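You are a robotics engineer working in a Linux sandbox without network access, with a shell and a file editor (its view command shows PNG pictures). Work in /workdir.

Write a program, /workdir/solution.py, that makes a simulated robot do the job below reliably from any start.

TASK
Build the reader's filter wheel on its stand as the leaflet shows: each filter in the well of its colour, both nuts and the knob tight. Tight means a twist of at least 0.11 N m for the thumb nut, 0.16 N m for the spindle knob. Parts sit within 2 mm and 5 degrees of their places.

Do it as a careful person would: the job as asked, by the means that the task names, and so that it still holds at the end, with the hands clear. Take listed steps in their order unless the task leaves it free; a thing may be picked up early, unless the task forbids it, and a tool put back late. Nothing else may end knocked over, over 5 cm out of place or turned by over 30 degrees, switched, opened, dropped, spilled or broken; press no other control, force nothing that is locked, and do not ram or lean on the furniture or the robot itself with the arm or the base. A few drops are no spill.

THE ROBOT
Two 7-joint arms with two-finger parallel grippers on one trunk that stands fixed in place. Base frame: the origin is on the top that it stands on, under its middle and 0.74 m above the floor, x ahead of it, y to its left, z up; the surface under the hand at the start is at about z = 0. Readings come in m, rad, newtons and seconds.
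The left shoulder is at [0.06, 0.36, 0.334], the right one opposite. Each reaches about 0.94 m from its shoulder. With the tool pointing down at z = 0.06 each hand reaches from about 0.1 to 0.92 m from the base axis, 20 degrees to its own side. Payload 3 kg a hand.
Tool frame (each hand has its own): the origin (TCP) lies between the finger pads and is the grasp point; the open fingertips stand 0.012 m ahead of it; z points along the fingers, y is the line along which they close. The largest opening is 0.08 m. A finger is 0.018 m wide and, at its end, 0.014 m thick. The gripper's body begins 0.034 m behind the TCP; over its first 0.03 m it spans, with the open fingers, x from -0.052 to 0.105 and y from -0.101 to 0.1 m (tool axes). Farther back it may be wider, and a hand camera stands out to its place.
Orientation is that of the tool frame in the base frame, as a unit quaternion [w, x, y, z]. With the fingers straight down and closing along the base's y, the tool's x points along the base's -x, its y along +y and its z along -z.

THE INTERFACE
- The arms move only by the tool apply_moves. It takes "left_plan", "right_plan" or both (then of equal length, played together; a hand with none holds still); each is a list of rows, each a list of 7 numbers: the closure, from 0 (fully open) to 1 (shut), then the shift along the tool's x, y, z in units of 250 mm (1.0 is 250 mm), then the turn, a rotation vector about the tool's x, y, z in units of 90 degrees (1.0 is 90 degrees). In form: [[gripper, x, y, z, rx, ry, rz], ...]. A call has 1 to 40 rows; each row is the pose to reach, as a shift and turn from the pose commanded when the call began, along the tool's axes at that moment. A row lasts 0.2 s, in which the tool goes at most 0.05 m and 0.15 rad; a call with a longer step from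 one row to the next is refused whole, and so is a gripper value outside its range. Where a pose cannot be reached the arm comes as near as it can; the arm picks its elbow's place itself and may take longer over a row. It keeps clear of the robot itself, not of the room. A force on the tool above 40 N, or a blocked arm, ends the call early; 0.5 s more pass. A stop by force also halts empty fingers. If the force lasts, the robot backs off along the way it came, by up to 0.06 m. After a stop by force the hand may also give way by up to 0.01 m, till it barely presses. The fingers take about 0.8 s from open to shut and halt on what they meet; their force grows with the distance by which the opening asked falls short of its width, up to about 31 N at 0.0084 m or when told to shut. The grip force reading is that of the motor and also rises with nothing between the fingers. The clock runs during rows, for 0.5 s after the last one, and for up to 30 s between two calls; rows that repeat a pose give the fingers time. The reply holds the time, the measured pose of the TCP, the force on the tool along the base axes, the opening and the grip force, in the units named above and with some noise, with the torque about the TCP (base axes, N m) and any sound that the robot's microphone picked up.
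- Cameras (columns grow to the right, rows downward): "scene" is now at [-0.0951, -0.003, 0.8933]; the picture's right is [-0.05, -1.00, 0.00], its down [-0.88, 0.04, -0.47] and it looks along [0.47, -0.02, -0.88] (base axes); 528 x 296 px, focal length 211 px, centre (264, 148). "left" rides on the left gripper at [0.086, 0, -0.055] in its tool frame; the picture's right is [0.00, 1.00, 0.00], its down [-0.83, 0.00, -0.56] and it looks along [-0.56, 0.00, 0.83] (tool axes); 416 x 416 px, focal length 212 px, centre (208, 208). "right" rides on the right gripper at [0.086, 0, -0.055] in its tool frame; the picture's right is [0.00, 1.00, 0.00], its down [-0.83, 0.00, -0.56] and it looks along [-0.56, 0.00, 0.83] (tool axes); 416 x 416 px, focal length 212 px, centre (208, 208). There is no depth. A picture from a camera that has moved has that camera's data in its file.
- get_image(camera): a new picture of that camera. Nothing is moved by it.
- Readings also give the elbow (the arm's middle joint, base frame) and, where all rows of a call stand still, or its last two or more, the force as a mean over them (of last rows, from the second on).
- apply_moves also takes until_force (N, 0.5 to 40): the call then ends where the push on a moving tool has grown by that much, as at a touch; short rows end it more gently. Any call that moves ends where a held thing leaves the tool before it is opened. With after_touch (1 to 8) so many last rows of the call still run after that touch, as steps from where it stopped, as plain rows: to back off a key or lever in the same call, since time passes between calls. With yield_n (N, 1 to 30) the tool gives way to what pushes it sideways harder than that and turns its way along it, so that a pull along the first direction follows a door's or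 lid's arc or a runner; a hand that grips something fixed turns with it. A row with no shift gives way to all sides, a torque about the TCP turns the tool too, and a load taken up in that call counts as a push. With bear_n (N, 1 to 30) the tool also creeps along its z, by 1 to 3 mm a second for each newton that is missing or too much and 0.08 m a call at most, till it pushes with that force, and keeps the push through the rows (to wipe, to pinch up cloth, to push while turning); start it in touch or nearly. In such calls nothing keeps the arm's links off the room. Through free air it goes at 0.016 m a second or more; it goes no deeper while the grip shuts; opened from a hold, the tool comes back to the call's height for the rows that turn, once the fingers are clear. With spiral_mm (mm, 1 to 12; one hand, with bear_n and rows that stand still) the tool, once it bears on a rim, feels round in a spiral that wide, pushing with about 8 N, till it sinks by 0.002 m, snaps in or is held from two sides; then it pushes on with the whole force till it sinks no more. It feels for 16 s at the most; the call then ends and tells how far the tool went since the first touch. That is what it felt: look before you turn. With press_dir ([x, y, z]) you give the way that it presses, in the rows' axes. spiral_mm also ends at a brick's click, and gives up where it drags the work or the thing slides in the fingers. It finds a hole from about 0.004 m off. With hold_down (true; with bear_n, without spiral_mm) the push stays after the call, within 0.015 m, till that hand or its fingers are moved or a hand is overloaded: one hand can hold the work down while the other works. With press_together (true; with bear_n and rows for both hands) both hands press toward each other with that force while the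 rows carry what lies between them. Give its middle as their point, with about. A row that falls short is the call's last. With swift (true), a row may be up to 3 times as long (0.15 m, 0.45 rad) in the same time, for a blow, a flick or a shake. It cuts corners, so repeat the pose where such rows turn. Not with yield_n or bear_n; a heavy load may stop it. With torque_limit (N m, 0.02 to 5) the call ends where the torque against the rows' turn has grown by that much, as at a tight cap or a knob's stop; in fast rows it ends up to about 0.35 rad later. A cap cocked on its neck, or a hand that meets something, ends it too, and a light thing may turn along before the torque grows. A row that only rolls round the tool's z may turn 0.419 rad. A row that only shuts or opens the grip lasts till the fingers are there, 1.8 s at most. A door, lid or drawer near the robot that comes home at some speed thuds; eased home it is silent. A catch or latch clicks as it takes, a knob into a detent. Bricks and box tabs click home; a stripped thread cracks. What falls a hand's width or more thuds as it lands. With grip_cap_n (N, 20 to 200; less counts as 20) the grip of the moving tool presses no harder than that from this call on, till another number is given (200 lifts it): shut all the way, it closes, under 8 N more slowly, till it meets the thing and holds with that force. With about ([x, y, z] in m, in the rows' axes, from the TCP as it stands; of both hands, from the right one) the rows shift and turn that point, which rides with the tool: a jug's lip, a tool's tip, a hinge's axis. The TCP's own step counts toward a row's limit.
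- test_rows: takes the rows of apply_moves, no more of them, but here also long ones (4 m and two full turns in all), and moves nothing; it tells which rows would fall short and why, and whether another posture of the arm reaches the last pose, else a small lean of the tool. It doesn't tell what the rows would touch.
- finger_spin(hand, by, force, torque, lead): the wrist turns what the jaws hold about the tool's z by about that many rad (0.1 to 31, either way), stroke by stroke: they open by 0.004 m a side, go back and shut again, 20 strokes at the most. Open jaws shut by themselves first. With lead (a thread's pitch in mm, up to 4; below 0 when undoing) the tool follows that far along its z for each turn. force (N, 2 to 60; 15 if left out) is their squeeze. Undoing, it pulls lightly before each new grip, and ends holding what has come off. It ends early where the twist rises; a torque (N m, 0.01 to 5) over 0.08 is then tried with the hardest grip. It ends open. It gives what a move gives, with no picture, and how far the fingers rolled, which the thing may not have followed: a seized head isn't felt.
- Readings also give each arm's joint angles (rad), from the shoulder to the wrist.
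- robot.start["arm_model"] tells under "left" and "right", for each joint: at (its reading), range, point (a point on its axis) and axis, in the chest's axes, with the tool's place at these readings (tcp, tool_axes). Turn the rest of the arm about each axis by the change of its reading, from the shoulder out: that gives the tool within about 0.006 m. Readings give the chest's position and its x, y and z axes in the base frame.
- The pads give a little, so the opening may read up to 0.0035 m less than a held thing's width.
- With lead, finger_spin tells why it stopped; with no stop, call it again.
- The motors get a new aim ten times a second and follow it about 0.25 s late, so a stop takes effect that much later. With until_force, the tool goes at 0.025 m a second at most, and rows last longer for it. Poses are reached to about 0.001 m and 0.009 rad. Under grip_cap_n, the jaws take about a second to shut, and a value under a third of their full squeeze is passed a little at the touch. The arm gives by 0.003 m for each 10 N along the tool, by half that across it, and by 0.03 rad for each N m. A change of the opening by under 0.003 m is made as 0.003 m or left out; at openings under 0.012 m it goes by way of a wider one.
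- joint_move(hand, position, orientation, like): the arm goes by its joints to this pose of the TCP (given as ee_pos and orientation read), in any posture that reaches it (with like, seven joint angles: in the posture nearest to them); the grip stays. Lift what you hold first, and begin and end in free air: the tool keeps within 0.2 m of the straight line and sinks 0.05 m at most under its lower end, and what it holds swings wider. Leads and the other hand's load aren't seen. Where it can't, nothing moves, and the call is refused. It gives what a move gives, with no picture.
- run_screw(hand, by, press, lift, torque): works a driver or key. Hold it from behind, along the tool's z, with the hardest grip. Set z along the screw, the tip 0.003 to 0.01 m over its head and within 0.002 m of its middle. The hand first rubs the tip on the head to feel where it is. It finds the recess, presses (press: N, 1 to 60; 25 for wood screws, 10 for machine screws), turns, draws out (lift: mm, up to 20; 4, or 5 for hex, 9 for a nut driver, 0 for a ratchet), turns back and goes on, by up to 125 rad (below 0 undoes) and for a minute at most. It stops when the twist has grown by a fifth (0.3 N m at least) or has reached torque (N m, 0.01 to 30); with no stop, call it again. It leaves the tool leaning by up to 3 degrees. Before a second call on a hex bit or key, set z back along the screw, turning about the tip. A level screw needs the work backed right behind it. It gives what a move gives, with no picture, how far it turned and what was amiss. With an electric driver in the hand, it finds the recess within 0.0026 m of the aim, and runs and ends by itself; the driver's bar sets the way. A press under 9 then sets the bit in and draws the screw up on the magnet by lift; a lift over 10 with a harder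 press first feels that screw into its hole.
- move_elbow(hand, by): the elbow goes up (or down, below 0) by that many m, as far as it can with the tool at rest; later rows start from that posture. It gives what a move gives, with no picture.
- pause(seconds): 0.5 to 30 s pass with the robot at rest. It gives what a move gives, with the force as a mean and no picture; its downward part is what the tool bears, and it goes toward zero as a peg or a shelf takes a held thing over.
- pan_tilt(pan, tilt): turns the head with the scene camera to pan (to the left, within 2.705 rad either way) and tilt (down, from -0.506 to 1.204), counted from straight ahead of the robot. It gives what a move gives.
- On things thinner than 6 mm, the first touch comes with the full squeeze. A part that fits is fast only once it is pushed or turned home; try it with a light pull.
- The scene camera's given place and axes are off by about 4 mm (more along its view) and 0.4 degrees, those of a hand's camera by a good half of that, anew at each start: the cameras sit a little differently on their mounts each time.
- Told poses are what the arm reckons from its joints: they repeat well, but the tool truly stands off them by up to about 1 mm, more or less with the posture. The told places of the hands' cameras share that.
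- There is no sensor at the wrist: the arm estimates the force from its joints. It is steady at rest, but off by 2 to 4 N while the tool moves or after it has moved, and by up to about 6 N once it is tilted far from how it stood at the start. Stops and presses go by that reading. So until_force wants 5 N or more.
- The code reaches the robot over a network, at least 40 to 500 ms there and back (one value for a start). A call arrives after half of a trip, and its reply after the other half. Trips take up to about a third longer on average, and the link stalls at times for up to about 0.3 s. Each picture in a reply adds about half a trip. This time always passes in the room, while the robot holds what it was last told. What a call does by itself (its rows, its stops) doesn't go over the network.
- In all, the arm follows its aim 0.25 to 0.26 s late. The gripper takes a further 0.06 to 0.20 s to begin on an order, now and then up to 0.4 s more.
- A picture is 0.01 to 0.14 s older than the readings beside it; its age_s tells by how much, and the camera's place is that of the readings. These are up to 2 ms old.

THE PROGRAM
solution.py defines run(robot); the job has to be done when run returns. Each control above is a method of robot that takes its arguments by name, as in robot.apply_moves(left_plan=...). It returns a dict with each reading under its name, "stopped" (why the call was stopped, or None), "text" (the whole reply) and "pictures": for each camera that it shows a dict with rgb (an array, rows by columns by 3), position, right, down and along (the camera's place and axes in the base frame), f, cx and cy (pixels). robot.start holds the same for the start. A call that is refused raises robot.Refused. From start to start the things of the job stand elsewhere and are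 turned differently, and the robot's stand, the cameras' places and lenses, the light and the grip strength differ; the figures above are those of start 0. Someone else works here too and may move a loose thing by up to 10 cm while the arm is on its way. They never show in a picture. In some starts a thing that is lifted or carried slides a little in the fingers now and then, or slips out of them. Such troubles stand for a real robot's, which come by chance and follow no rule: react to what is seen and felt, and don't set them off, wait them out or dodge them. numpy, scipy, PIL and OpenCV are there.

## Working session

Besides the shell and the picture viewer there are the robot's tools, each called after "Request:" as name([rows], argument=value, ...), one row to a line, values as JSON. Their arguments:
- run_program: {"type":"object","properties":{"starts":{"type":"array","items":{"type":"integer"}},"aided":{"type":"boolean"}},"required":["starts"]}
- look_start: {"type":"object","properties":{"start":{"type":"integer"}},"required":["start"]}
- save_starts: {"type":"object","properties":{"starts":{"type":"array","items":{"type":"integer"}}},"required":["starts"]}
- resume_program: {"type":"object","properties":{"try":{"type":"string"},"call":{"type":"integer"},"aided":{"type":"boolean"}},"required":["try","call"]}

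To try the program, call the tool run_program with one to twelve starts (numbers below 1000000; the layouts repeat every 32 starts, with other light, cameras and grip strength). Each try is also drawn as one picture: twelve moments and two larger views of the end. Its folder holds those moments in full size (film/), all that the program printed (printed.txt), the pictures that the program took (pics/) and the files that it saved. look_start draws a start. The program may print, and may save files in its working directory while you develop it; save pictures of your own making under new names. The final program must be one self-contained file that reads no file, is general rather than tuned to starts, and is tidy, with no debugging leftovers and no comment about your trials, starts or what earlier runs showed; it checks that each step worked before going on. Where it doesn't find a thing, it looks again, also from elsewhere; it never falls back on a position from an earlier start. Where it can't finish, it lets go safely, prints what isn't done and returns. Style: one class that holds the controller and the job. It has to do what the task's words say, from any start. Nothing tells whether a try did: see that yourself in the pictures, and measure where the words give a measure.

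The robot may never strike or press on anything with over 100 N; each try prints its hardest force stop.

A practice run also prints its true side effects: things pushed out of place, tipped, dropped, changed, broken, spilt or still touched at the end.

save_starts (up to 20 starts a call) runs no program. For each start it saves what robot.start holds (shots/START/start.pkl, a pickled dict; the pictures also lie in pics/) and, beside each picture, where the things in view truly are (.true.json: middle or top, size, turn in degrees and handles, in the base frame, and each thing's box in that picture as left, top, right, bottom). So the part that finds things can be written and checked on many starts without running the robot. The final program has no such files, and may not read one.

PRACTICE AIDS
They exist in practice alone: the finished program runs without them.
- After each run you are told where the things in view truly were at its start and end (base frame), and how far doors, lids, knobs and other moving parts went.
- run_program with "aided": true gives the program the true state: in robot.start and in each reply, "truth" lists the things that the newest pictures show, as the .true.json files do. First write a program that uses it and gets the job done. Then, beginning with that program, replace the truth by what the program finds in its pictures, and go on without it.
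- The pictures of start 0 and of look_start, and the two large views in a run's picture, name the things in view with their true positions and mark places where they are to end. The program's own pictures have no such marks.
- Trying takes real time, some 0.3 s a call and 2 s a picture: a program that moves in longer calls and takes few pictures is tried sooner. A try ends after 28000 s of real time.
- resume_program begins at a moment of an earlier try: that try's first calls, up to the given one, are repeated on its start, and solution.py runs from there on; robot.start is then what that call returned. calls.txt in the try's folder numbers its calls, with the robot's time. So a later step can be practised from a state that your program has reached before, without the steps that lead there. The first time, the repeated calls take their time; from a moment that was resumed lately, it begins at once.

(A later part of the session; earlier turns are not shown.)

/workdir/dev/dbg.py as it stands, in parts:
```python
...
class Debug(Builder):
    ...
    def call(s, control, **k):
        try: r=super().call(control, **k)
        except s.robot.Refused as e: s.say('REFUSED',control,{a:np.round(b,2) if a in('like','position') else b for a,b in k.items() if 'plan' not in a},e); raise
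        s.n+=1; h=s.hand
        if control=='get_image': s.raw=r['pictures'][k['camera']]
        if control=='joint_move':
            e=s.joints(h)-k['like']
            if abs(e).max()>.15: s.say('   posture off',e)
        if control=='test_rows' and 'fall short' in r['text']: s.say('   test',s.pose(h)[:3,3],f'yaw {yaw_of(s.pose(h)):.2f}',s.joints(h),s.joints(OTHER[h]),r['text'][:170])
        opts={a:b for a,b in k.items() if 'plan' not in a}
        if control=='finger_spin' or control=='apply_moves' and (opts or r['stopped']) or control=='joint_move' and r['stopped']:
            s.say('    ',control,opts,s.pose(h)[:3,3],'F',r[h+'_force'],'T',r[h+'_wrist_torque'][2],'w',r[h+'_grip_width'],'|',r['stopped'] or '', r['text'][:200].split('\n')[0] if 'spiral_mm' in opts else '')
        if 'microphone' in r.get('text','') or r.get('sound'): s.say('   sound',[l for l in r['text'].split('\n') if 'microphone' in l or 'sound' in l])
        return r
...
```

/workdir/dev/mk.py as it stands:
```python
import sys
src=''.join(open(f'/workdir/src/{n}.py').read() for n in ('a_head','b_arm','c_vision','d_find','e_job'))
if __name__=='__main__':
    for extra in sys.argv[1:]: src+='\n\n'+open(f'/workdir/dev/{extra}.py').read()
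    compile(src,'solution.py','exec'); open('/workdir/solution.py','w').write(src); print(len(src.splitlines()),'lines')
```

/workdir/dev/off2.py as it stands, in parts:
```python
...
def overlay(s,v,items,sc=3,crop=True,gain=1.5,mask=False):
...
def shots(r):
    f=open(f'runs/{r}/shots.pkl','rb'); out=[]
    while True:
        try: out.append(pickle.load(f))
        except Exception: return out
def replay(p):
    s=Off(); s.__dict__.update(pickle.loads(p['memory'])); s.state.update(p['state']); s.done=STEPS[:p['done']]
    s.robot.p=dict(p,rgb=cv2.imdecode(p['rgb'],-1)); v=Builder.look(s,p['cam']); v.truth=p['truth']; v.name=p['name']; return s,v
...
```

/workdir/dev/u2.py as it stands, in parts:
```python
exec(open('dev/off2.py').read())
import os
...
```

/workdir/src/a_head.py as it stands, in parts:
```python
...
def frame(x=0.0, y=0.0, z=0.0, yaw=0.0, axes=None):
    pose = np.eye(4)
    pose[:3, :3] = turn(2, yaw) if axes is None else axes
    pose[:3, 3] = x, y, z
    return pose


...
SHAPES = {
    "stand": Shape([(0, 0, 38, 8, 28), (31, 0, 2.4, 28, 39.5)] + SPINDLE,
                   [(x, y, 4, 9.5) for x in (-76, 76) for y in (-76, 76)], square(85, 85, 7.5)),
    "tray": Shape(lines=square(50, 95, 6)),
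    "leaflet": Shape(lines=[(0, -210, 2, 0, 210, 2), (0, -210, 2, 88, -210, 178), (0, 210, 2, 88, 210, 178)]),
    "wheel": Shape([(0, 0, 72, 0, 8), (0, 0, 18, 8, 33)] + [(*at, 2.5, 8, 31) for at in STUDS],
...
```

```bash
cd /workdir; sed -e 's/stopped in row \([0-9]*\) ([a-z]* hand): the force on the tool changed.*/TOUCH\1/' -e 's/apply_moves //' -e 's/  */ /g' runs/016_start0/printed.txt | head -175 | cut -c1-190
```

```text
[39 59] stands [(array([329.37, -55.08]), np.float64(-3.1392)), (array([331.74, -54.84]), np.float64(3.1411))] [array([-0.48, -0.1 , -1.75, 1.3 , -4.16, 0.73]), array([ 2.45, 0.82, -1.01, -4
[39 59] map green(243,-454):0.84 knob(414,-477):0.84 pulley(548,-372):0.98 blue(197,-248):0.91 orange(199,-340):0.86 violet(423,-269):0.92 yellow(428,-360):0.93 teal(453,-189):0.94 red(460,-
[39 59] == wheel
[42 76] reach right [260.89 150.02 30. ] yaw 1.96 lean 0.00 [ 1.16 0.32 0.03 2.23 -0.02 0.59 -0.75]
[43 76] sight wheel white 0.00/0 [260.89 150.06] yaw 67.3 score 0.82 tcp [260.2 150.3 129.5]
[45 77] sight wheel white 0.00/0 [261.2 150.14] yaw 67.3 score 0.81 tcp [261.3 149.9 62.6]
[46 80] {'until_force': 15} [261.8 150.2 30.1] F [1.5, -0.5, 1.2] T -0.09 w 0.05 | 
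[47 80] sight wheel white 0.00/0 [261.01 150.16] yaw 67.3 score 0.72 tcp [261.8 150.2 30.1]
[50 87] posture off [ 0.23 -0.01 -0.23 0. 0.02 -0. -0.01]
[53 88] grasp [-0.21 0. 30.1 ] w 35.8 [-0.24 -0.45 -0. ] [-0. 0. -0.11] 0.74 [ 0.12 -0.26 -1.06] [-0.08 -0.04 -0.21] 0.86
[53 88] assembly [0.04 0.07 0. ]
[54 89] insert [329.61 -55.26 57.05] now [ -0.6 -0.77 -62.95 -2.06 0.29 -2.95]
[55 95] {'until_force': 15} [329.7 -55.3 57.7] F [-1.9, -0.8, 0.9] T -0.11 w 0.0358 | 
[58 97] seat [0. 0. 0.] 0.78
[58 97] == teal filter
[60 103] reach right [ 452.89 -189.36 19.5 ] yaw 0.52 lean 0.00 [ 0.39 0.05 0.02 2.64 0. 0.45 -0.12]
[61 103] sight filter teal 0.26/171 [ 452.89 -188.73] yaw -0.0 score 0.80 tcp [ 453.2 -189.2 129.8]
[63 104] sight filter teal 0.26/172 [ 453.02 -188.5 ] yaw 0.0 score 0.74 tcp [ 452.6 -189. 42.3]
[64 106] {'until_force': 15} [ 452.9 -188.6 19.6] F [1.8, -0.3, 2.1] T -0.04 w 0.0409 | 
[65 106] sight filter teal 0.28/169 [ 453.39 -188.21] yaw 0.0 score 0.73 tcp [ 452.9 -188.6 19.6]
[71 113] grasp [-0.61 0. 19.6 ] w 23.599999999999998 [-0.16 0.02 0. ] [0. 0. 0.] 0.65 [-0.71 -0.05 0.58] [ 0.2 0.75 -0. ] 0.65
[71 113] assembly [-0.38 -0.22 -0.48]
[72 114] insert [377.33 -35.77 50.6 ] now [ 0.47 0.09 -12.4 -1.86 5.58 -4.69]
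[73 116] {'until_force': 15} [377.6 -35.7 50.4] F [2.4, -2.4, 0.7] T -0.13 w 0.0236 | 
[76 119] assembly [-0.37 -0.08 -0.65]
[76 119] seat [-0. -0. -0.5] 0.76
[76 119] == blue filter
[79 124] reach left [ 197.48 -247.9 19.5 ] yaw -2.62 lean 0.00 [ 0.77 0.59 0.61 1.92 -0.47 0.78 -0.96]
[80 124] sight filter blue 0.23/-136 [ 199.74 -247.09] yaw 0.0 score 0.59 tcp [ 197.4 -248.2 130.2]
[82 126] sight filter blue 0.28/-130 [ 199.67 -246.86] yaw 0.0 score 0.53 tcp [ 199.3 -246.7 41.8]
[83 128] {'until_force': 15} [ 200.5 -247.4 18.9] F [1.1, 1.8, -0.6] T 0.0 w 0.0392 | 
[84 128] sight filter blue 0.19/-127 [ 199.81 -246.86] yaw 0.0 score 0.53 tcp [ 200.5 -247.4 18.9]
[91 136] grasp [-0.34 0. 18.9 ] w 23.599999999999998 [-0.67 0.96 -0.01] [-0. 0. -0.] 0.49 [-1.28 0.73 0.94] [ 1.03 2.2 -0.01] 0.51
[91 136] assembly [ 0.25 0.36 -0.46]
[92 138] insert [350.76 -6.46 49.89] now [ 0.26 0.05 -12.11 -3.77 6.46 0.46]
[93 139] {'until_force': 15} [350.9 -6.8 50.8] F [0.8, 4.2, 3.6] T -0.03 w 0.0236 | 
[96 142] assembly [ 0.19 0.78 -1.04]
[96 142] seat [0. 0. 0.] 0.63
[96 142] == violet filter
[99 148] reach right [ 422.73 -269. 19.5 ] yaw 0.79 lean 0.00 [ 0.2 -0.08 0.04 2.81 0. 0.41 -0.54]
[100 148] sight filter violet 0.19/-84 [ 422.43 -268.2 ] yaw -0.0 score 0.87 tcp [ 422.3 -268.8 129.9]
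[102 150] sight filter violet 0.23/-81 [ 422.76 -267.87] yaw -0.0 score 0.78 tcp [ 422.9 -268. 42.4]
[103 152] {'until_force': 15} [ 422.6 -268.1 19.3] F [-0.1, -2.0, 0.7] T -0.08 w 0.0394 | 
[104 152] sight filter violet 0.21/-83 [ 422.68 -267.78] yaw -0.0 score 0.70 tcp [ 422.6 -268.1 19.3]
[110 158] grasp [-0.33 0. 19.3 ] w 23.8 [-0.85 0.07 -0. ] [-0. 0. -0.] 0.52 [-1.14 -0.02 0.44] [ 0.34 1.07 -0. ] 0.55
[110 158] assembly [-0.36 -0.07 -0.9 ]
[111 159] insert [309.81 -7.62 50.3 ] now [ 0.5 -0.51 -12.3 -2.76 5.46 -0.67]
[112 161] {'until_force': 15} [309.8 -7.4 50. ] F [1.9, -0.2, 1.6] T 0.01 w 0.0238 | 
[115 164] assembly [-0.33 0.07 -0.27]
[115 164] seat [-0. -0. -1.] 0.72
[115 164] == white filter
[118 168] reach left [ 190.44 -100.4 19.5 ] yaw -2.09 lean 0.00 [ 0.57 0.21 0.69 2.47 -0.29 0.53 -0.6 ]
[119 168] sight filter white 0.05/55 [ 192.22 -100.41] yaw 0.0 score 0.74 tcp [ 189.8 -100.2 129.9]
[121 170] sight filter white 0.06/51 [ 192.56 -100.37] yaw 0.0 score 0.72 tcp [ 192.9 -100.3 42.1]
[122 172] {'until_force': 15} [ 191.5 -100.2 19.6] F [0.3, 0.1, -0.3] T -0.03 w 0.0394 | 
[123 172] sight filter white 0.06/49 [ 192.17 -100.79] yaw -0.0 score 0.62 tcp [ 191.5 -100.2 19.6]
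[129 178] grasp [-0.13 0. 19.6 ] w 23.400000000000002 [ 0. 1.28 -0.01] [ 0. 0. -0.] 0.55 [-0.57 1.21 0.73] [ 0.13 1.07 -0.01] 0.59
[129 178] assembly [-0.03 0.38 -0.38]
[130 179] insert [282.66 -34.96 50.59] now [ -0.57 -0.07 -12.91 -6.37 -0.52 5.03]
[131 181] {'until_force': 15} [283. -34.6 51.1] F [0.3, 1.5, 2.2] T 0.14 w 0.0236 | 
[134 183] assembly [-0.16 0.52 -0.8 ]
[134 183] seat [-0. -0. -0.5] 0.66
[134 183] == red filter
[136 186] reach left [460.39 -93.13 19.5 ] yaw -0.26 lean 0.00 [ 0.84 0.45 0.01 2.01 -0. 0.69 0.59]
[137 186] sight filter red 0.39/6 [463.22 -92.38] yaw 0.0 score 0.67 tcp [460.4 -93. 130.5]
[139 188] sight filter red 0.46/-1 [463.03 -92.85] yaw 0.0 score 0.69 tcp [463.3 -92.2 41.7]
[140 189] {'until_force': 15} [463.6 -93.1 19.4] F [-0.5, 1.3, 0.6] T 0.06 w 0.0394 | 
[141 189] sight filter red 0.45/1 [462.68 -93.1 ] yaw 0.0 score 0.62 tcp [463.6 -93.1 19.4]
[147 196] grasp [ 0.88 0. 19.4 ] w 23.599999999999998 [0.92 0.92 0.01] [ 0. -0. -0.] 0.51 [ 0.78 0.47 -0.1 ] [-0.14 1.51 0.02] 0.44
[147 196] assembly [ 0.11 -0.08 -0.97]
[148 197] insert [281.96 -75.46 50.39] now [ -0.52 0.19 -11.91 0.31 -0.38 3.55]
[149 199] {'until_force': 15} [281.5 -76.1 50.6] F [-0.1, -1.1, 1.7] T -0.04 w 0.0236 | 
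[152 201] assembly [-0.04 0.17 -0.86]
[152 201] seat [0. 0. 0.] 0.66
[152 201] == orange filter
[154 204] test [ 221.5 -301.2 129.8] yaw -2.09 [ 0.66 0.72 0.67 1.88 -0.33 0.46 -0.66] [-0.02 -0.55 -0.01 2.51 -0. 1.18 -0.03] left hand would fall short: row 4, 5 (row 4: the arm would meet
[156 206] reach left [ 201.47 -336.64 18.5 ] yaw -2.36 lean 0.35 [ 0.59 0.81 0.77 1.77 -0.34 0.62 -0.95]
[157 206] sight filter orange 0.33/19 [ 200.38 -339.67] yaw -0.0 score 0.77 tcp [ 230.3 -307.6 130.4]
[159 208] sight filter orange 0.38/18 [ 200.81 -338.92] yaw -0.0 score 0.77 tcp [ 210.3 -331.1 41.7]
[160 209] {'until_force': 15} [ 202.8 -336. 19. ] F [-0.9, 2.4, -0.8] T 0.03 w 0.0385 | 
[161 209] sight filter orange 0.33/14 [ 200.62 -339.6 ] yaw -0.0 score 0.61 tcp [ 202.8 -336. 19. ]
orange filter: it has to be taken again with an upright hand; trying again.
[167 218] {'until_force': 15} [ 212.6 -267.3 19.6] F [-1.6, 3.2, -0.1] T 0.13 w 0.0232 | 
[169 220] == orange filter
[171 222] reach left [ 209.71 -270.16 19.5 ] yaw -3.14 lean 0.00 [ 0.8 0.65 0.6 1.81 -0.48 0.83 -1.5 ]
[172 222] sight filter orange 0.36/22 [ 210.31 -270.3 ] yaw 0.2 score 0.75 tcp [ 209.5 -270.4 129.9]
[174 224] sight filter orange 0.35/20 [ 210.5 -270.23] yaw 0.2 score 0.70 tcp [ 210. -269.8 42. ]
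[175 226] {'until_force': 15} [ 211.4 -270.3 19.9] F [0.3, 2.4, 0.1] T -0.09 w 0.0392 | 
[176 226] sight filter orange 0.28/19 [ 210.38 -270.25] yaw 0.2 score 0.52 tcp [ 211.4 -270.3 19.9]
[182 232] grasp [-1.1 0. 19.9] w 23.2 [-0.7 1.25 0.01] [0. 0. 0.] 0.38 [-2.58 0.94 1.17] [-0.54 1.41 -0.03] 0.51
[182 232] assembly [ 0.14 -0.14 -0.82]
[183 234] insert [ 309.47 -100.89 50.9 ] now [ 0.06 -0.12 -12. 5.33 -2.5 5.85]
[184 235] {'until_force': 15} [ 309.6 -100.2 51.1] F [-0.4, 2.5, 2.1] T 0.04 w 0.0232 | 
[187 238] assembly [-0.15 -0.15 -0.83]
[187 238] seat [0. 0. 0.5] 0.63
[187 238] == yellow filter
[190 243] reach right [ 427.78 -359.58 19.5 ] yaw -0.52 lean 0.00 [-0.02 -0.1 0.02 2.83 0.02 0.4 0.51]
[191 243] sight filter yellow 0.25/51 [ 428.69 -359.65] yaw 0.0 score 0.94 tcp [ 428.1 -359.7 130.4]
[193 245] sight filter yellow 0.33/48 [ 428.67 -359.84] yaw 0.0 score 0.88 tcp [ 427.7 -360.2 41.8]
[194 247] {'until_force': 15} [ 428.5 -359.8 18.8] F [-0.8, 0.2, -0.2] T -0.06 w 0.0387 | 
[195 247] sight filter yellow 0.33/48 [ 429.68 -360.31] yaw -0.0 score 0.79 tcp [ 428.5 -359.8 18.8]
[201 253] grasp [-1.28 0. 18.8 ] w 23.8 [ 1.11 0.07 -0. ] [ 0. 0. -0.] 0.6 [ 0.48 -0.93 -0.02] [ 2.91 -1.25 -0.03] 0.6
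[201 253] assembly [-0.11 -0.52 -1.01]
[202 254] insert [ 348.5 -103. 49.8] now [ -0.16 0.05 -12. -1.84 -0.44 -1.46]
[203 256] {'until_force': 15} [ 349. -102.7 50.3] F [0.8, -0.4, 1.8] T -0.11 w 0.0238 | 
[206 258] assembly [ 0.06 -0.2 -0.79]
[206 258] seat [0. 0. 0.] 0.82
[206 258] == green filter
[207 263] posture off [ 0.23 -0. -0.23 0. 0.01 -0. -0.02]
[208 263] reach right [ 250.46 -458.77 18.5 ] yaw -0.52 lean 0.65 [-0.7 0.05 0.2 2.59 0.01 1.15 0.01]
[209 263] sight filter green 0.17/144 [ 243.77 -453.9 ] yaw 0.0 score 0.93 tcp [ 323.4 -501.7 129.7]
[211 265] sight filter green 0.12/131 [ 244.75 -454.07] yaw 0.0 score 0.91 tcp [ 266.8 -466.3 42.2]
[212 267] {'until_force': 15} [ 252.9 -458.6 18.9] F [4.1, -1.8, -2.4] T 0.02 w 0.0387 | 
[213 267] sight filter green 0.13/129 [ 244.33 -454.35] yaw 0.0 score 0.90 tcp [ 252.9 -458.6 18.9]
green filter: it has to be taken again with an upright hand; trying again.
[219 277] {'until_force': 15} [ 398.5 -415.2 18.9] F [2.9, -1.3, -1.0] T -0.25 w 0.0232 | 
[221 280] == green filter
[223 282] reach right [ 390.37 -420.13 19.5 ] yaw -0.52 lean 0.00 [ 0.56 -0.25 -0.86 2.91 -0.46 0.44 0.66]
[224 282] sight filter green 0.19/127 [ 390.05 -421.05] yaw 60.0 score 0.89 tcp [ 390.5 -420.4 129.9]
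[226 284] sight filter green 0.30/114 [ 390.19 -421.51] yaw 60.0 score 0.76 tcp [ 389.8 -420.6 42.3]
[227 286] {'until_force': 15} [ 390.5 -421.5 19.4] F [1.0, 1.2, 0.6] T -0.03 w 0.0392 | 
[228 286] sight filter green 0.28/113 [ 390.22 -421.4 ] yaw 60.0 score 0.69 tcp [ 390.5 -421.5 19.4]
[231 292] posture off [ 0.15 -0. -0.15 0. 0.02 -0. -0.01]
[234 294] grasp [ 0.25 0. 19.4 ] w 23.8 [-0.27 0.36 -0. ] [ 0. 0. -0.] 0.53 [-1.08 0.22 0.87] [0.18 1.06 0. ] 0.61
[234 294] assembly [-0.19 -0.32 -0.93]
[235 295] insert [377.56 -75.59 50.4 ] now [ -0.67 0.34 -11.7 0.12 2.49 -0.48]
[236 296] {'until_force': 15} [377.6 -75.1 50.4] F [3.9, 0.6, 1.9] T -0.02 w 0.0238 | 
[239 299] assembly [ 0.08 -0.21 -0.93]
[239 299] seat [-0. -0. -1.] 0.7
[239 299] == retaining plate
[242 304] reach left [536.64 355.46 16. ] yaw -0.68 lean 0.00 [ 0.06 0.15 -0.05 2.48 0.01 0.51 -0.68]
[243 304] sight plate white 0.00/0 [536.31 355.78] yaw -75.0 score 0.51 tcp [536.4 355.5 130.5]
[245 305] sight plate white 0.00/0 [536.03 355.9 ] yaw -102.0 score 0.44 tcp [536.5 355.3 42.7]
[246 308] {'until_force': 15} [536.6 356.4 15.9] F [0.4, 1.9, 1.6] T 0.01 w 0.0623 | 
[247 308] sight plate white 0.00/0 [536.03 355.59] yaw 12.0 score 0.39 tcp [536.6 356.4 15.9]
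[254 317] grasp [-0.03 0. 15.91] w 46.300000000000004 [ 0.96 -0.95 -0.01] [-0. -0. -0.01] 0.59 [ 0.93 -1.06 -0.67] [0.28 0.14 0. ] 0.62
retaining plate: it has slid in the fingers; trying again.
[259 326] {'until_force': 15} [300.4 149.2 16.8] F [-1.1, 2.7, -1.8] T -0.11 w 0.0463 | 
[261 329] == retaining plate
[264 336] reach right [300.34 149.2 16. ] yaw 1.30 lean 0.00 [ 1.1 0.35 0.03 2.17 -0.02 0.62 -0.15]
[265 336] sight plate white 0.00/0 [299.71 150.42] yaw 134.6 score 0.70 tcp [300.4 149.8 129.7]
[267 338] sight plate white 0.00/0 [299.82 150.23] yaw 140.6 score 0.66 tcp [299.5 149.8 43. ]
[268 340] {'until_force': 15} [300. 150.6 16.9] F [1.1, -0.4, 0.8] T 0.01 w 0.0617 | 
[269 340] sight plate white 0.00/0 [299.78 150.14] yaw -15.4 score 0.51 tcp [300. 150.6 16.9]
[272 346] posture off [-0.19 -0. 0.19 0. -0. -0. -0. ]
[275 347] grasp [ 0.53 0. 16.9 ] w 47.0 [-0.37 0.36 0. ] [ 0. -0. 0.] 0.36 [-0.07 0.39 -1.48] [ 0.06 -0.28 -0. ] 0.74
retaining plate: it has slid in the fingers; trying again.
[280 356] {'until_force': 15} [299.7 150.1 17. ] F [-0.1, 0.6, -0.9] T -0.11 w 0.047 | 
[282 358] == retaining plate
[284 360] reach right [300.16 150.1 16. ] yaw 3.14 lean 0.00 [ 1.05 0.35 0.08 2.17 -0.04 0.62 -1.99]
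[285 360] sight plate white 0.00/0 [299.62 149.99] yaw -120.1 score 0.74 tcp [300.3 149.5 130. ]
[287 361] sight plate white 0.00/0 [299.58 149.87] yaw -90.1 score 0.65 tcp [299.6 150.6 42.9]
[288 363] {'until_force': 15} [299.6 149.9 15.7] F [0.0, 0.2, 0.1] T 0.0 w 0.0619 | 
[289 363] sight plate white 0.00/0 [299.58 149.78] yaw 113.9 score 0.47 tcp [299.6 149.9 15.7]
[292 369] posture off [-0.17 -0. 0.17 -0. -0.01 -0. 0.01]
[295 371] grasp [-0.08 0. 15.7 ] w 46.800000000000004 [ 0.11 -0.29 0. ] [ 0. -0. -0.06] 0.7 [ 0.21 -0.39 -0.34] [0. 0.05 0. ] 0.72
[295 371] assembly [ 0.08 0.04 -0.83]
[296 372] insert [329.57 -55.44 60.35] now [ 0.54 -0.74 -21.14 -3.24 2. -0.97]
[297 374] {'until_force': 15} [329.9 -55. 76.7] F [-0.4, 0.7, -0.1] T -0.03 w 0.0466 | TOUCH6
[298 382] {'bear_n': 8, 'spiral_mm': 3} [326.9 -55. 76.6] F [1.3, -1.7, -0.7] T 0.03 w 0.0463 | stopped in row 3 (right hand): it sank and bears again, or is held from two sides; the command
[299 383] {'until_force': 15} [327.2 -55. 76.4] F [0.1, 0.5, -2.8] T 0.0 w 0.0463 | TOUCH4
[300 388] {'bear_n': 8} [327.2 -54.2 76.2] F [1.1, -0.4, 7.5] T 0.01 w 0.0463 | 
[301 390] {'until_force': 15} [327.1 -54.6 76.2] F [0.7, -1.2, -0.3] T -0.03 w 0.0463 | TOUCH4
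[302 407] {'bear_n': 8, 'spiral_mm': 3} [326.3 -56.8 77.1] F [2.6, 1.6, 7.9] T -0.05 w 0.0463 | t: 406.8
[303 408] {'until_force': 15} [324.4 -58.7 77.1] F [1.2, -0.7, 3.7] T -0.01 w 0.0463 | TOUCH3
[304 413] {'bear_n': 8} [324.3 -57.6 76.9] F [0.9, -0.1, 9.4] T 0.1 w 0.0463 | 
[305 415] {'until_force': 15} [324.4 -59. 77.2] F [0.2, -2.0, 2.8] T -0.02 w 0.0463 | TOUCH3
retaining plate: it does not go in; trying again.
[310 422] {'until_force': 15} [300.2 149.1 15.8] F [1.0, -0.6, -0.1] T 0.11 w 0.0463 | 
[312 425] == retaining plate
[314 426] reach right [299.95 149.44 16. ] yaw -2.09 lean 0.00 [ 1.16 0.35 -0.03 2.18 0.02 0.61 -3.07]
[315 426] sight plate white 0.00/0 [299.69 148.48] yaw 120.2 score 0.69 tcp [300.6 149.7 130.3]
[317 427] sight plate white 0.00/0 [299.65 148.78] yaw -131.8 score 0.56 tcp [299.3 147.6 42.8]
[318 430] {'until_force': 15} [299.6 148.8 15.7] F [0.2, 1.8, 0.6] T -0.08 w 0.0623 | 
[319 430] sight plate white 0.00/0 [299.42 148.59] yaw -92.8 score 0.53 tcp [299.6 148.8 15.7]
```

```bash
cd /workdir && cat > dev/w1.py <<'E'
exec(open('dev/off2.py').read())
ims=[]
for r,ns in (('016_start0',(243,245,265,267)),):
    for p in shots(r):
        if p['n'] in ns:
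            s,v=replay(p); t=[t for t in v.truth if t['name']=='retaining plate'][0]
            pose=frame(*np.array(t['centre'][:2])*1000,0,np.radians(t['yaw']-90)); print(p['n'],t['yaw'])
            im=overlay(s,v,[(SHAPES['plate'],pose)],sc=3 if p['n'] in(243,265) else 2,gain=2.5); ims.append(cv2.resize(im,None,fx=480/im.shape[0],fy=480/im.shape[0]))
W=max(i.shape[1] for i in ims); ims=[np.pad(i,((0,0),(0,W-i.shape[1]),(0,0))) for i in ims]
cv2.imwrite('v/a.png',np.vstack([np.hstack(ims[:2]),np.hstack(ims[2:])])[...,::-1])
E
python3 dev/w1.py; grep -h "sight plate" runs/016_start{3,7,13}/printed.txt | head -40
```

```text
243 68.0
245 68.0
265 -36.0
267 -36.0
[250 351]     sight plate white 0.00/0 [431.38 454.99] yaw 171.0 score 0.71 tcp [430.5 456.  130. ]
[252 353]     sight plate white 0.00/0 [431.47 455.08] yaw 129.0 score 0.61 tcp [430.9 454.7  43.4]
[254 356]     sight plate white 0.00/0 [431.51 454.86] yaw -57.0 score 0.52 tcp [431.8 454.5  16.3]
[270 379]     sight plate white 0.00/0 [391.61 299.49] yaw 75.0 score 0.71 tcp [389.8 299.2 129.8]
[272 381]     sight plate white 0.00/0 [391.85 299.52] yaw -123.0 score 0.63 tcp [392.1 299.5  43.2]
[274 384]     sight plate white 0.00/0 [391.95 299.48] yaw 87.0 score 0.45 tcp [391.8 299.2  15.5]
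[300 444]     sight plate white 0.00/0 [390.95 297.9 ] yaw -96.1 score 0.74 tcp [390.  299.6 129.7]
[302 447]     sight plate white 0.00/0 [391.15 297.64] yaw -39.1 score 0.51 tcp [391.1 298.4  43.3]
[304 450]     sight plate white 0.00/0 [390.59 297.93] yaw -156.1 score 0.45 tcp [390.6 297.5  15.8]
[330 524]     sight plate white 0.00/0 [392.27 299.  ] yaw 126.0 score 0.73 tcp [391.  300.5 129.9]
[332 527]     sight plate white 0.00/0 [392.4  298.88] yaw 156.0 score 0.60 tcp [391.6 299.2  42.9]
[334 530]     sight plate white 0.00/0 [392.27 298.49] yaw 72.0 score 0.51 tcp [392.3 298.9  16.5]
[350 556]     sight plate white 0.00/0 [389.78 299.42] yaw 65.9 score 0.81 tcp [389.7 300.1 129.9]
[352 558]     sight plate white 0.00/0 [389.66 299.06] yaw -54.1 score 0.71 tcp [389.8 299.1  42.7]
[354 561]     sight plate white 0.00/0 [389.62 299.28] yaw 104.9 score 0.63 tcp [389.6 299.2  16.3]
[380 637]     sight plate white 0.00/0 [390.56 297.82] yaw -107.7 score 0.85 tcp [390.2 299.2 129.9]
[382 639]     sight plate white 0.00/0 [390.43 298.06] yaw -23.8 score 0.61 tcp [391.1 298.3  43.6]
[384 642]     sight plate white 0.00/0 [390.37 297.83] yaw -47.8 score 0.53 tcp [389.7 297.7  15.8]
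[410 710]     sight plate white 0.00/0 [390.39 298.51] yaw 174.3 score 0.80 tcp [390.1 299.9 130.1]
[412 713]     sight plate white 0.00/0 [390.12 298.71] yaw 156.3 score 0.62 tcp [390.7 298.   42.9]
[414 715]     sight plate white 0.00/0 [390.23 298.42] yaw -35.7 score 0.57 tcp [390.  298.4  15.6]
[214 266]     sight plate white 0.00/0 [503.33 371.17] yaw 75.0 score 0.73 tcp [503.2 370.6 130.4]
[216 269]     sight plate white 0.00/0 [503.17 371.14] yaw 156.0 score 0.55 tcp [503.  371.7  42.9]
[218 271]     sight plate white 0.00/0 [502.87 370.99] yaw 165.0 score 0.47 tcp [503.3 371.2  15.8]
[244 342]     sight plate white 0.00/0 [389.54 239.18] yaw 54.3 score 0.62 tcp [390.8 239.7 130.1]
[246 344]     sight plate white 0.00/0 [389.57 239.23] yaw 129.3 score 0.52 tcp [389.5 239.1  42.9]
[248 346]     sight plate white 0.00/0 [389.44 238.98] yaw -59.7 score 0.47 tcp [389.9 239.7  16.4]
[264 366]     sight plate white 0.00/0 [389.34 240.11] yaw -84.1 score 0.69 tcp [390.3 240.4 130.4]
[266 367]     sight plate white 0.00/0 [389.06 239.89] yaw 161.9 score 0.60 tcp [389.2 239.8  42.5]
[268 369]     sight plate white 0.00/0 [389.35 239.81] yaw -30.1 score 0.54 tcp [389.5 239.6  16.2]
[294 430]     sight plate white 0.00/0 [390.02 240.15] yaw -159.1 score 0.72 tcp [390.5 239.2 130.3]
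[296 431]     sight plate white 0.00/0 [389.54 240.43] yaw -123.1 score 0.64 tcp [390.3 240.6  43.1]
[298 433]     sight plate white 0.00/0 [389.91 240.28] yaw -111.1 score 0.53 tcp [390.  240.   15.4]
[324 494]     sight plate white 0.00/0 [390.09 240.33] yaw 168.4 score 0.75 tcp [390.3 239.7 129.9]
[326 496]     sight plate white 0.00/0 [390.06 240.31] yaw 93.4 score 0.61 tcp [390.2 240.7  42.9]
[328 499]     sight plate white 0.00/0 [389.97 240.22] yaw -140.6 score 0.43 tcp [390.3 240.4  16.3]
[354 559]     sight plate white 0.00/0 [389.51 240.04] yaw -96.1 score 0.74 tcp [390.2 240.  130.3]
[356 561]     sight plate white 0.00/0 [389.36 240.18] yaw -78.1 score 0.65 tcp [389.7 239.7  43.2]
[358 563]     sight plate white 0.00/0 [389.48 239.86] yaw 83.9 score 0.48 tcp [389.6 239.9  15.8]
[384 623]     sight plate white 0.00/0 [389.22 239.99] yaw -54.1 score 0.72 tcp [390.4 239.8 129.8]
```

View /workdir/v/a.png

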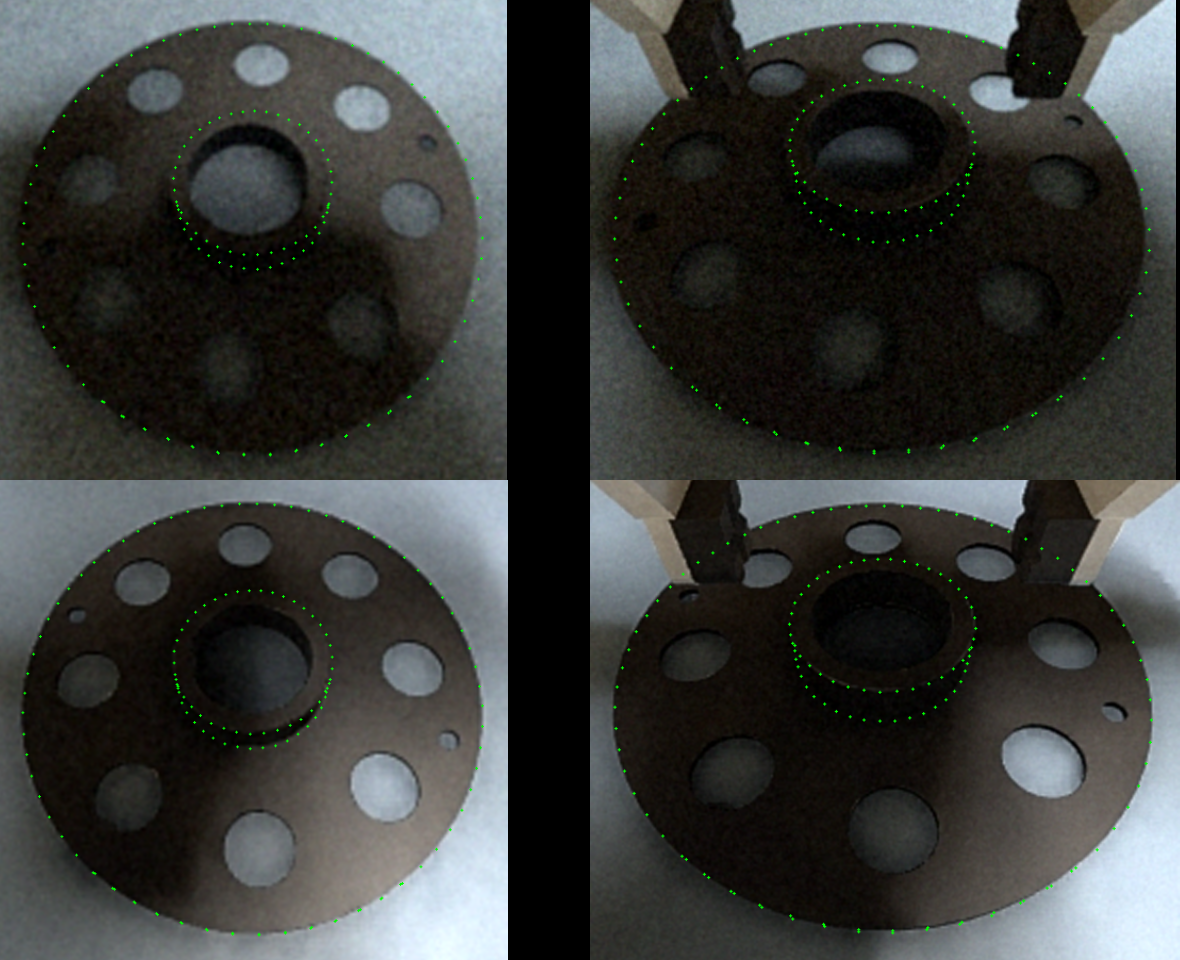

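```bash
cd /workdir && cat > dev/lg.sh <<'E'
#!/bin/bash
sed -e 's/stopped in row \([0-9]*\) ([a-z]* hand): the force on the tool changed.*/TOUCH\1/' -e 's/stopped in row \([0-9]*\) ([a-z]* hand): the torque grew.*/TORQUE\1/' -e 's/; the commanded pose.*//' -e 's/apply_moves //' -e 's/  */ /g' -e "s/'until_force': 15/uf/" -e 's/00000000000[0-9]*//' -e 's/99999999999[0-9]*//' runs/$1/printed.txt | cut -c1-${2:-200}
E
chmod +x dev/lg.sh; for r in 3 7 13; do echo "=== $r"; dev/lg.sh 016_start$r | grep -v "^\[.*sight\|assembly\|posture" | grep -i "again\|stopped\|sound\|REFUSED\|test\|Making" | grep -v "retaining plate" ; done
```

```text
=== 3
[49 94] REFUSED joint_move {'hand': 'right', 'position': array([0.3 , 0.23, 0.37]), 'orientation': [-0.0330306869932015, 0.6136730247848483, 0.6993445889028925, 0.365008956520818], 'like': array([ 0.3
[75 139] {'bear_n': 8, 'spiral_mm': 3} [377.3 61.4 50.2] F [1.1, 0.6, 1.5] T 0.11 w 0.0236 | stopped in row 3 (right hand): it sank and bears again, or is held from two sides
green filter: it has slid in the fingers; trying again.
green filter: it has slid in the fingers; trying again.
[261 366] REFUSED joint_move {'hand': 'left', 'position': array([0.21, 0.24, 0.13]), 'orientation': [-0.000947196299221227, 0.8232884131003455, -0.5676188780143927, 0.0020250914960462233], 'like': arr
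[261 366] REFUSED joint_move {'hand': 'left', 'position': array([0.21, 0.24, 0.13]), 'orientation': [0.00039078912072534395, -0.6483249647083179, 0.7613604546859272, -0.002201240618317853], 'like': ar
[261 366] REFUSED joint_move {'hand': 'left', 'position': array([0.21, 0.24, 0.13]), 'orientation': [-0.00019224969053265308, -0.42917924137908076, 0.903216574578257, -0.002227378830173865], 'like': a
[261 366] REFUSED joint_move {'hand': 'left', 'position': array([0.21, 0.24, 0.13]), 'orientation': [-0.0007621870030886184, -0.18078566200208998, 0.9835199775490426, -0.0021017248556712835], 'like': 
[261 366] REFUSED joint_move {'hand': 'left', 'position': array([0.21, 0.24, 0.13]), 'orientation': [-0.002025091496047744, 0.567618878014392, 0.823288413100346, -0.0009471962992156449], 'like': array
[283 403] {'bear_n': 8, 'spiral_mm': 3} [329.5 47. 76.7] F [2.3, -1.2, 0.5] T -0.08 w 0.0461 | stopped in row 3 (left hand): it sank and bears again, or is held from two sides
[287 419] {'bear_n': 8, 'spiral_mm': 3} [328.6 42.8 76.6] F [0.6, 0.5, 1.6] T -0.22 w 0.0461 | stopped in row 3 (left hand): it sank and bears again, or is held from two sides
[291 429] REFUSED joint_move {'hand': 'left', 'position': array([0.21, 0.24, 0.13]), 'orientation': [0.00038501957533690936, 0.9341875695349978, -0.35678139638845485, 0.0006869332752192231], 'like': a
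[291 429] REFUSED joint_move {'hand': 'left', 'position': array([0.21, 0.24, 0.13]), 'orientation': [0.0005496917657871248, 0.8100140796884647, -0.5864098998047795, 0.0005638761926379934], 'like': arr
[291 429] REFUSED joint_move {'hand': 'left', 'position': array([0.21, 0.24, 0.13]), 'orientation': [-0.0006769033708075393, -0.6306394689227223, 0.7760755376375863, -0.00040239187937847633], 'like': 
[291 429] REFUSED joint_move {'hand': 'left', 'position': array([0.21, 0.24, 0.13]), 'orientation': [0.00019410893710241725, 0.9946977203356729, -0.10283883041739407, 0.0007631769903045745], 'like': a
[291 429] REFUSED joint_move {'hand': 'left', 'position': array([0.21, 0.24, 0.13]), 'orientation': [-1.0029904415284738e-05, 0.9874208653111772, 0.15811203189741083, 0.0007874114547110002], 'like': a
[291 429] REFUSED joint_move {'hand': 'left', 'position': array([0.18, 0.21, 0.13]), 'orientation': [0.0005496917657867014, 0.8100140796884651, -0.5864098998047789, 0.0005638761926374486], 'like': arr
[291 429] REFUSED joint_move {'hand': 'left', 'position': array([0.18, 0.21, 0.13]), 'orientation': [0.00038501957533619455, 0.9341875695349976, -0.3567813963884555, 0.0006869332752189813], 'like': ar
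[291 429] REFUSED joint_move {'hand': 'left', 'position': array([0.18, 0.21, 0.13]), 'orientation': [-0.0006769033708072302, -0.6306394689227217, 0.7760755376375867, -0.0004023918793779319], 'like': a
[291 429] REFUSED joint_move {'hand': 'left', 'position': array([0.18, 0.21, 0.13]), 'orientation': [-0.0007874114547163111, -0.15811203189741066, 0.9874208653111772, -1.0029904417055877e-05], 'like':
[291 429] REFUSED joint_move {'hand': 'left', 'position': array([0.18, 0.21, 0.13]), 'orientation': [-0.0007579851297427219, -0.4082878205308942, 0.9128529101058582, -0.0002134852245225795], 'like': a
[291 429] REFUSED joint_move {'hand': 'left', 'position': array([0.27, 0.3 , 0.13]), 'orientation': [0.000549691765781178, 0.8100140796884651, -0.5864098998047791, 0.0005638761926377814], 'like': arra
[291 429] REFUSED joint_move {'hand': 'left', 'position': array([0.27, 0.3 , 0.13]), 'orientation': [-0.0006769033708016105, -0.6306394689227216, 0.7760755376375869, -0.0004023918793762966], 'like': a
[291 429] REFUSED joint_move {'hand': 'left', 'position': array([0.27, 0.3 , 0.13]), 'orientation': [-0.00021348522452027246, 0.9128529101058585, 0.4082878205308939, 0.0007579851297375225], 'like': ar
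[291 429] REFUSED joint_move {'hand': 'left', 'position': array([0.27, 0.3 , 0.13]), 'orientation': [-0.0004023918793769402, 0.7760755376375869, 0.6306394689227218, 0.0006769033708013424], 'like': arr
[313 472] {'bear_n': 8, 'spiral_mm': 3} [327.2 43.9 76.6] F [2.4, -0.9, 2.4] T -0.22 w 0.0461 | stopped in row 3 (left hand): it sank and bears again, or is held from two sides
[321 508] REFUSED joint_move {'hand': 'left', 'position': array([0.21, 0.24, 0.13]), 'orientation': [0.0009177483615065686, 0.8239500146000723, -0.5666534123495202, 0.0030726944413990223], 'like': arr
[321 508] REFUSED joint_move {'hand': 'left', 'position': array([0.21, 0.24, 0.13]), 'orientation': [9.120500319833545e-05, 0.9425352937618526, -0.33409120955223165, 0.0032055256718107133], 'like': ar
[321 508] REFUSED joint_move {'hand': 'left', 'position': array([0.21, 0.24, 0.13]), 'orientation': [-0.0016817486856286988, -0.6492139035850775, 0.7605991215342288, -0.0027304641626739886], 'like': a
[321 508] REFUSED joint_move {'hand': 'left', 'position': array([0.21, 0.24, 0.13]), 'orientation': [-0.0007415538253543541, 0.9968883502669819, -0.07876124293578678, 0.0031199056250698514], 'like': a
[321 508] REFUSED joint_move {'hand': 'left', 'position': array([0.21, 0.24, 0.13]), 'orientation': [-0.0032055256718119627, 0.3340912095522318, 0.9425352937618524, 9.12050031989349e-05], 'like': arra
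[321 508] REFUSED joint_move {'hand': 'left', 'position': array([0.27, 0.3 , 0.13]), 'orientation': [-0.0015237769861832751, 0.9833051131373087, 0.18193617222762304, 0.002821669165869207], 'like': arr
[321 508] REFUSED joint_move {'hand': 'left', 'position': array([0.27, 0.3 , 0.13]), 'orientation': [0.0009177483615012041, 0.8239500146000723, -0.5666534123495202, 0.0030726944413986598], 'like': arr
[321 508] REFUSED joint_move {'hand': 'left', 'position': array([0.27, 0.3 , 0.13]), 'orientation': [-0.0016817486856239654, -0.6492139035850771, 0.7605991215342292, -0.0027304641626725223], 'like': a
[321 508] REFUSED joint_move {'hand': 'left', 'position': array([0.27, 0.3 , 0.13]), 'orientation': [-0.0007415538253528033, 0.9968883502669819, -0.07876124293578726, 0.0031199056250706785], 'like': a
[341 541] REFUSED joint_move {'hand': 'left', 'position': array([0.21, 0.24, 0.13]), 'orientation': [0.002649791202962176, 0.9943710699982167, -0.10589232804620122, 0.0024430755489630264], 'like': arr
[341 541] REFUSED joint_move {'hand': 'left', 'position': array([0.21, 0.24, 0.13]), 'orientation': [0.0019271872765139497, 0.9878956486545732, 0.15507803634880976, 0.0030456461971933965], 'like': arr
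[341 541] REFUSED joint_move {'hand': 'left', 'position': array([0.21, 0.24, 0.13]), 'orientation': [0.0031918162379120265, 0.9330817461973712, -0.3596463052802118, 0.0016740133394478232], 'like': arr
[341 541] REFUSED joint_move {'hand': 'left', 'position': array([0.21, 0.24, 0.13]), 'orientation': [0.0010732487220061688, 0.9140967714298712, 0.4054800888452215, 0.003440661090245858], 'like': array
[341 541] REFUSED joint_move {'hand': 'left', 'position': array([0.21, 0.24, 0.13]), 'orientation': [-0.001674013339449353, 0.3596463052802114, 0.9330817461973713, 0.003191816237912916], 'like': array
[363 582] {'bear_n': 8, 'spiral_mm': 3} [327.3 44.4 76.9] F [0.4, -0.7, 0.0] T -0.08 w 0.0472 | stopped in row 3 (left hand): it sank and bears again, or is held from two sides
[371 618] REFUSED joint_move {'hand': 'left', 'position': array([0.21, 0.24, 0.13]), 'orientation': [0.0012091003547611862, 0.9910615883301533, -0.13339421874444624, 0.0012035856449383504], 'like': ar
[371 618] REFUSED joint_move {'hand': 'left', 'position': array([0.21, 0.24, 0.13]), 'orientation': [0.0008563903719137814, 0.991816947928794, 0.12765669296648358, 0.0014755126578511585], 'like': arra
[371 618] REFUSED joint_move {'hand': 'left', 'position': array([0.21, 0.24, 0.13]), 'orientation': [0.0014794121465619438, 0.9227670192935256, -0.38535453489231114, 0.0008496362593446858], 'like': ar
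[371 618] REFUSED joint_move {'hand': 'left', 'position': array([0.21, 0.24, 0.13]), 'orientation': [0.001648904445418752, 0.7915874028366452, -0.6110535763157451, 0.0004377855667675402], 'like': arra
[371 618] REFUSED joint_move {'hand': 'left', 'position': array([0.21, 0.24, 0.13]), 'orientation': [-0.0008496362593459025, 0.3853545348923115, 0.9227670192935256, 0.0014794121465625182], 'like': arr
[371 618] REFUSED joint_move {'hand': 'left', 'position': array([0.18, 0.21, 0.13]), 'orientation': [0.0012091003547608802, 0.9910615883301532, -0.13339421874444674, 0.0012035856449380616], 'like': ar
[371 618] REFUSED joint_move {'hand': 'left', 'position': array([0.18, 0.21, 0.13]), 'orientation': [0.0014794121465617057, 0.9227670192935256, -0.38535453489231136, 0.0008496362593444989], 'like': ar
[371 618] REFUSED joint_move {'hand': 'left', 'position': array([0.18, 0.21, 0.13]), 'orientation': [0.000856390371913922, 0.991816947928794, 0.12765669296648363, 0.0014755126578516607], 'like': array
[371 618] REFUSED joint_move {'hand': 'left', 'position': array([0.18, 0.21, 0.13]), 'orientation': [0.001648904445418517, 0.791587402836645, -0.6110535763157454, 0.0004377855667671653], 'like': array
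[371 618] REFUSED joint_move {'hand': 'left', 'position': array([0.18, 0.21, 0.13]), 'orientation': [-0.0014755126578520287, -0.12765669296648438, 0.9918169479287939, 0.0008563903719149142], 'like': a
[371 618] REFUSED joint_move {'hand': 'left', 'position': array([0.27, 0.3 , 0.13]), 'orientation': [3.899488711326647e-06, 0.7951103263270415, 0.6064624130364825, 0.0017060266312596943], 'like': arra
[371 618] REFUSED joint_move {'hand': 'left', 'position': array([0.27, 0.3 , 0.13]), 'orientation': [0.0012091003547566573, 0.9910615883301533, -0.13339421874444624, 0.0012035856449397826], 'like': ar
[371 618] REFUSED joint_move {'hand': 'left', 'position': array([0.27, 0.3 , 0.13]), 'orientation': [0.0014794121465578679, 0.9227670192935254, -0.38535453489231164, 0.0008496362593456242], 'like': ar
[371 618] REFUSED joint_move {'hand': 'left', 'position': array([0.27, 0.3 , 0.13]), 'orientation': [-0.0004377855667673539, 0.6110535763157453, 0.7915874028366452, 0.00164890444541414], 'like': array
[371 618] REFUSED joint_move {'hand': 'left', 'position': array([0.24, 0.27, 0.13]), 'orientation': [0.0008563903719169158, 0.991816947928794, 0.1276566929664841, 0.0014755126578484346], 'like': array
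[371 618] REFUSED joint_move {'hand': 'left', 'position': array([0.24, 0.27, 0.13]), 'orientation': [0.0012091003547617068, 0.9910615883301533, -0.13339421874444587, 0.001203585644938739], 'like': arr
[371 618] REFUSED joint_move {'hand': 'left', 'position': array([0.24, 0.27, 0.13]), 'orientation': [0.0004453188004752307, 0.9249816215810912, 0.38000801201440765, 0.0016468859215294444], 'like': arr
[371 618] REFUSED joint_move {'hand': 'left', 'position': array([0.24, 0.27, 0.13]), 'orientation': [0.0014794121465622105, 0.9227670192935256, -0.3853545348923112, 0.0008496362593453007], 'like': arr
[397 688] {'bear_n': 8, 'spiral_mm': 3} [331.4 43.3 76.2] F [0.2, 0.5, -1.2] T -0.12 w 0.047 | stopped in row 3 (left hand): it sank and bears again, or is held from two sides
[401 698] REFUSED joint_move {'hand': 'left', 'position': array([0.21, 0.24, 0.13]), 'orientation': [6.099857505211616e-05, 0.9945208764235633, -0.10437057623536353, 0.005916540642908956], 'like': arr
[401 698] REFUSED joint_move {'hand': 'left', 'position': array([0.21, 0.24, 0.13]), 'orientation': [0.0015902334985176622, 0.9336203064431225, -0.35821517866087804, 0.005699151816325762], 'like': arr
[401 698] REFUSED joint_move {'hand': 'left', 'position': array([0.21, 0.24, 0.13]), 'orientation': [0.0030110966370488646, 0.8090950554590886, -0.5876480086392268, 0.0050933752117533785], 'like': arr
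[401 698] REFUSED joint_move {'hand': 'left', 'position': array([0.21, 0.24, 0.13]), 'orientation': [-0.0014723933004980325, 0.9876464921991956, 0.15658670848005912, 0.005730727002223722], 'like': arr
[423 737] {'bear_n': 8, 'spiral_mm': 3} [330. 44. 60.4] F [-0.7, -0.9, 0.7] T 0.08 w 0.0473 | stopped in row 3 (left hand): it sank and bears again, or is held from two sides
thumb nut 1: it is not where it was; trying again.
drive pulley: it has to be taken again with an upright hand; trying again.
=== 7
[74 120] {'bear_n': 8, 'spiral_mm': 3} [379. 63.2 49.5] F [0.5, 3.5, 1.1] T 0.14 w 0.0236 | stopped in row 3 (right hand): it sank and bears again, or is held from two sides
[240 340] {} [390.9 239.9 15.3] F [-0.1, -0.4, 0.8] T 0.04 w 0.0522 | stopped in row 1 (left hand): the force on the tool passed its limit at 40 N (the readings are from after the stop)
[281 411] {'bear_n': 8, 'spiral_mm': 3} [326.8 45. 77.3] F [3.2, -1.6, -0.8] T -0.06 w 0.0461 | stopped in row 3 (left hand): it sank and bears again, or is held from two sides
[311 475] {'bear_n': 8, 'spiral_mm': 3} [328.8 48.3 76.8] F [-0.6, -1.0, 0.2] T -0.09 w 0.0461 | stopped in row 3 (left hand): it sank and bears again, or is held from two sides
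[337 515] {'bear_n': 8, 'spiral_mm': 3} [328.3 48.1 77.4] F [-0.6, -0.3, -0.2] T 0.06 w 0.0467 | stopped in row 3 (left hand): it sank and bears again, or is held from two sides
[367 580] {'bear_n': 8, 'spiral_mm': 3} [331.4 47.2 76.6] F [-0.9, 0.3, -0.3] T -0.06 w 0.0469 | stopped in row 3 (left hand): it sank and bears again, or is held from two sides
[371 604] {'bear_n': 8, 'spiral_mm': 3} [330.9 46.5 76.1] F [-0.1, 0.8, -1.5] T -0.06 w 0.0462 | stopped in row 3 (left hand): it sank and bears again, or is held from two sides
[397 644] {'bear_n': 8, 'spiral_mm': 3} [326. 46.6 77. ] F [-0.5, 0.0, 1.2] T -0.06 w 0.0469 | stopped in row 3 (left hand): it sank and bears again, or is held from two sides
[470 836] {} [390.1 240.5 15.3] F [0.2, -1.0, 1.4] T 0.13 w 0.052 | stopped in row 1 (left hand): the force on the tool passed its limit at 40 N (the readings are from after the stop)
[491 884] {'bear_n': 8, 'spiral_mm': 3} [328.5 43.6 77.4] F [-1.2, 0.8, 0.8] T -0.02 w 0.0461 | stopped in row 3 (left hand): it sank and bears again, or is held from two sides
thumb nut 2: it has to be taken again with an upright hand; trying again.
=== 13
yellow filter: it has slid in the fingers; trying again.
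[241 379] {'bear_n': 8, 'spiral_mm': 3} [326.6 -54. 76.4] F [0.9, -0.9, 0.4] T 0.09 w 0.0462 | stopped in row 3 (left hand): it sank and bears again, or is held from two sides
[272 455] {'bear_n': 8, 'spiral_mm': 3} [332. -56.6 76.8] F [-1.8, 1.2, 0.2] T 0.08 w 0.0473 | stopped in row 3 (right hand): it sank and bears again, or is held from two sides
[285 491] {} [329.4 150.5 15.5] F [-1.4, 0.2, 1.9] T 0.03 w 0.055 | stopped in row 1 (right hand): the force on the tool passed its limit at 40 N (the readings are from after the stop)
[302 519] {'bear_n': 8, 'spiral_mm': 3} [332.6 -55.9 76.4] F [-2.9, 1.4, 0.2] T 0.24 w 0.0462 | stopped in row 3 (right hand): it sank and bears again, or is held from two sides
[332 584] {'bear_n': 8, 'spiral_mm': 3} [333.3 -57.3 76.6] F [-2.7, 0.5, 0.9] T 0.0 w 0.0468 | stopped in row 3 (right hand): it sank and bears again, or is held from two sides
[345 629] {} [330.8 150.1 15.5] F [-1.1, -0.4, 2.1] T -0.05 w 0.0491 | stopped in row 1 (right hand): the force on the tool passed its limit at 40 N (the readings are from after the stop)
[362 658] {'bear_n': 8, 'spiral_mm': 3} [330.3 -54.5 60.6] F [-1.3, -2.2, -0.2] T 0.31 w 0.047 | stopped in row 3 (right hand): it sank and bears again, or is held from two sides
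drive pulley: it has to be taken again with an upright hand; trying again.
```

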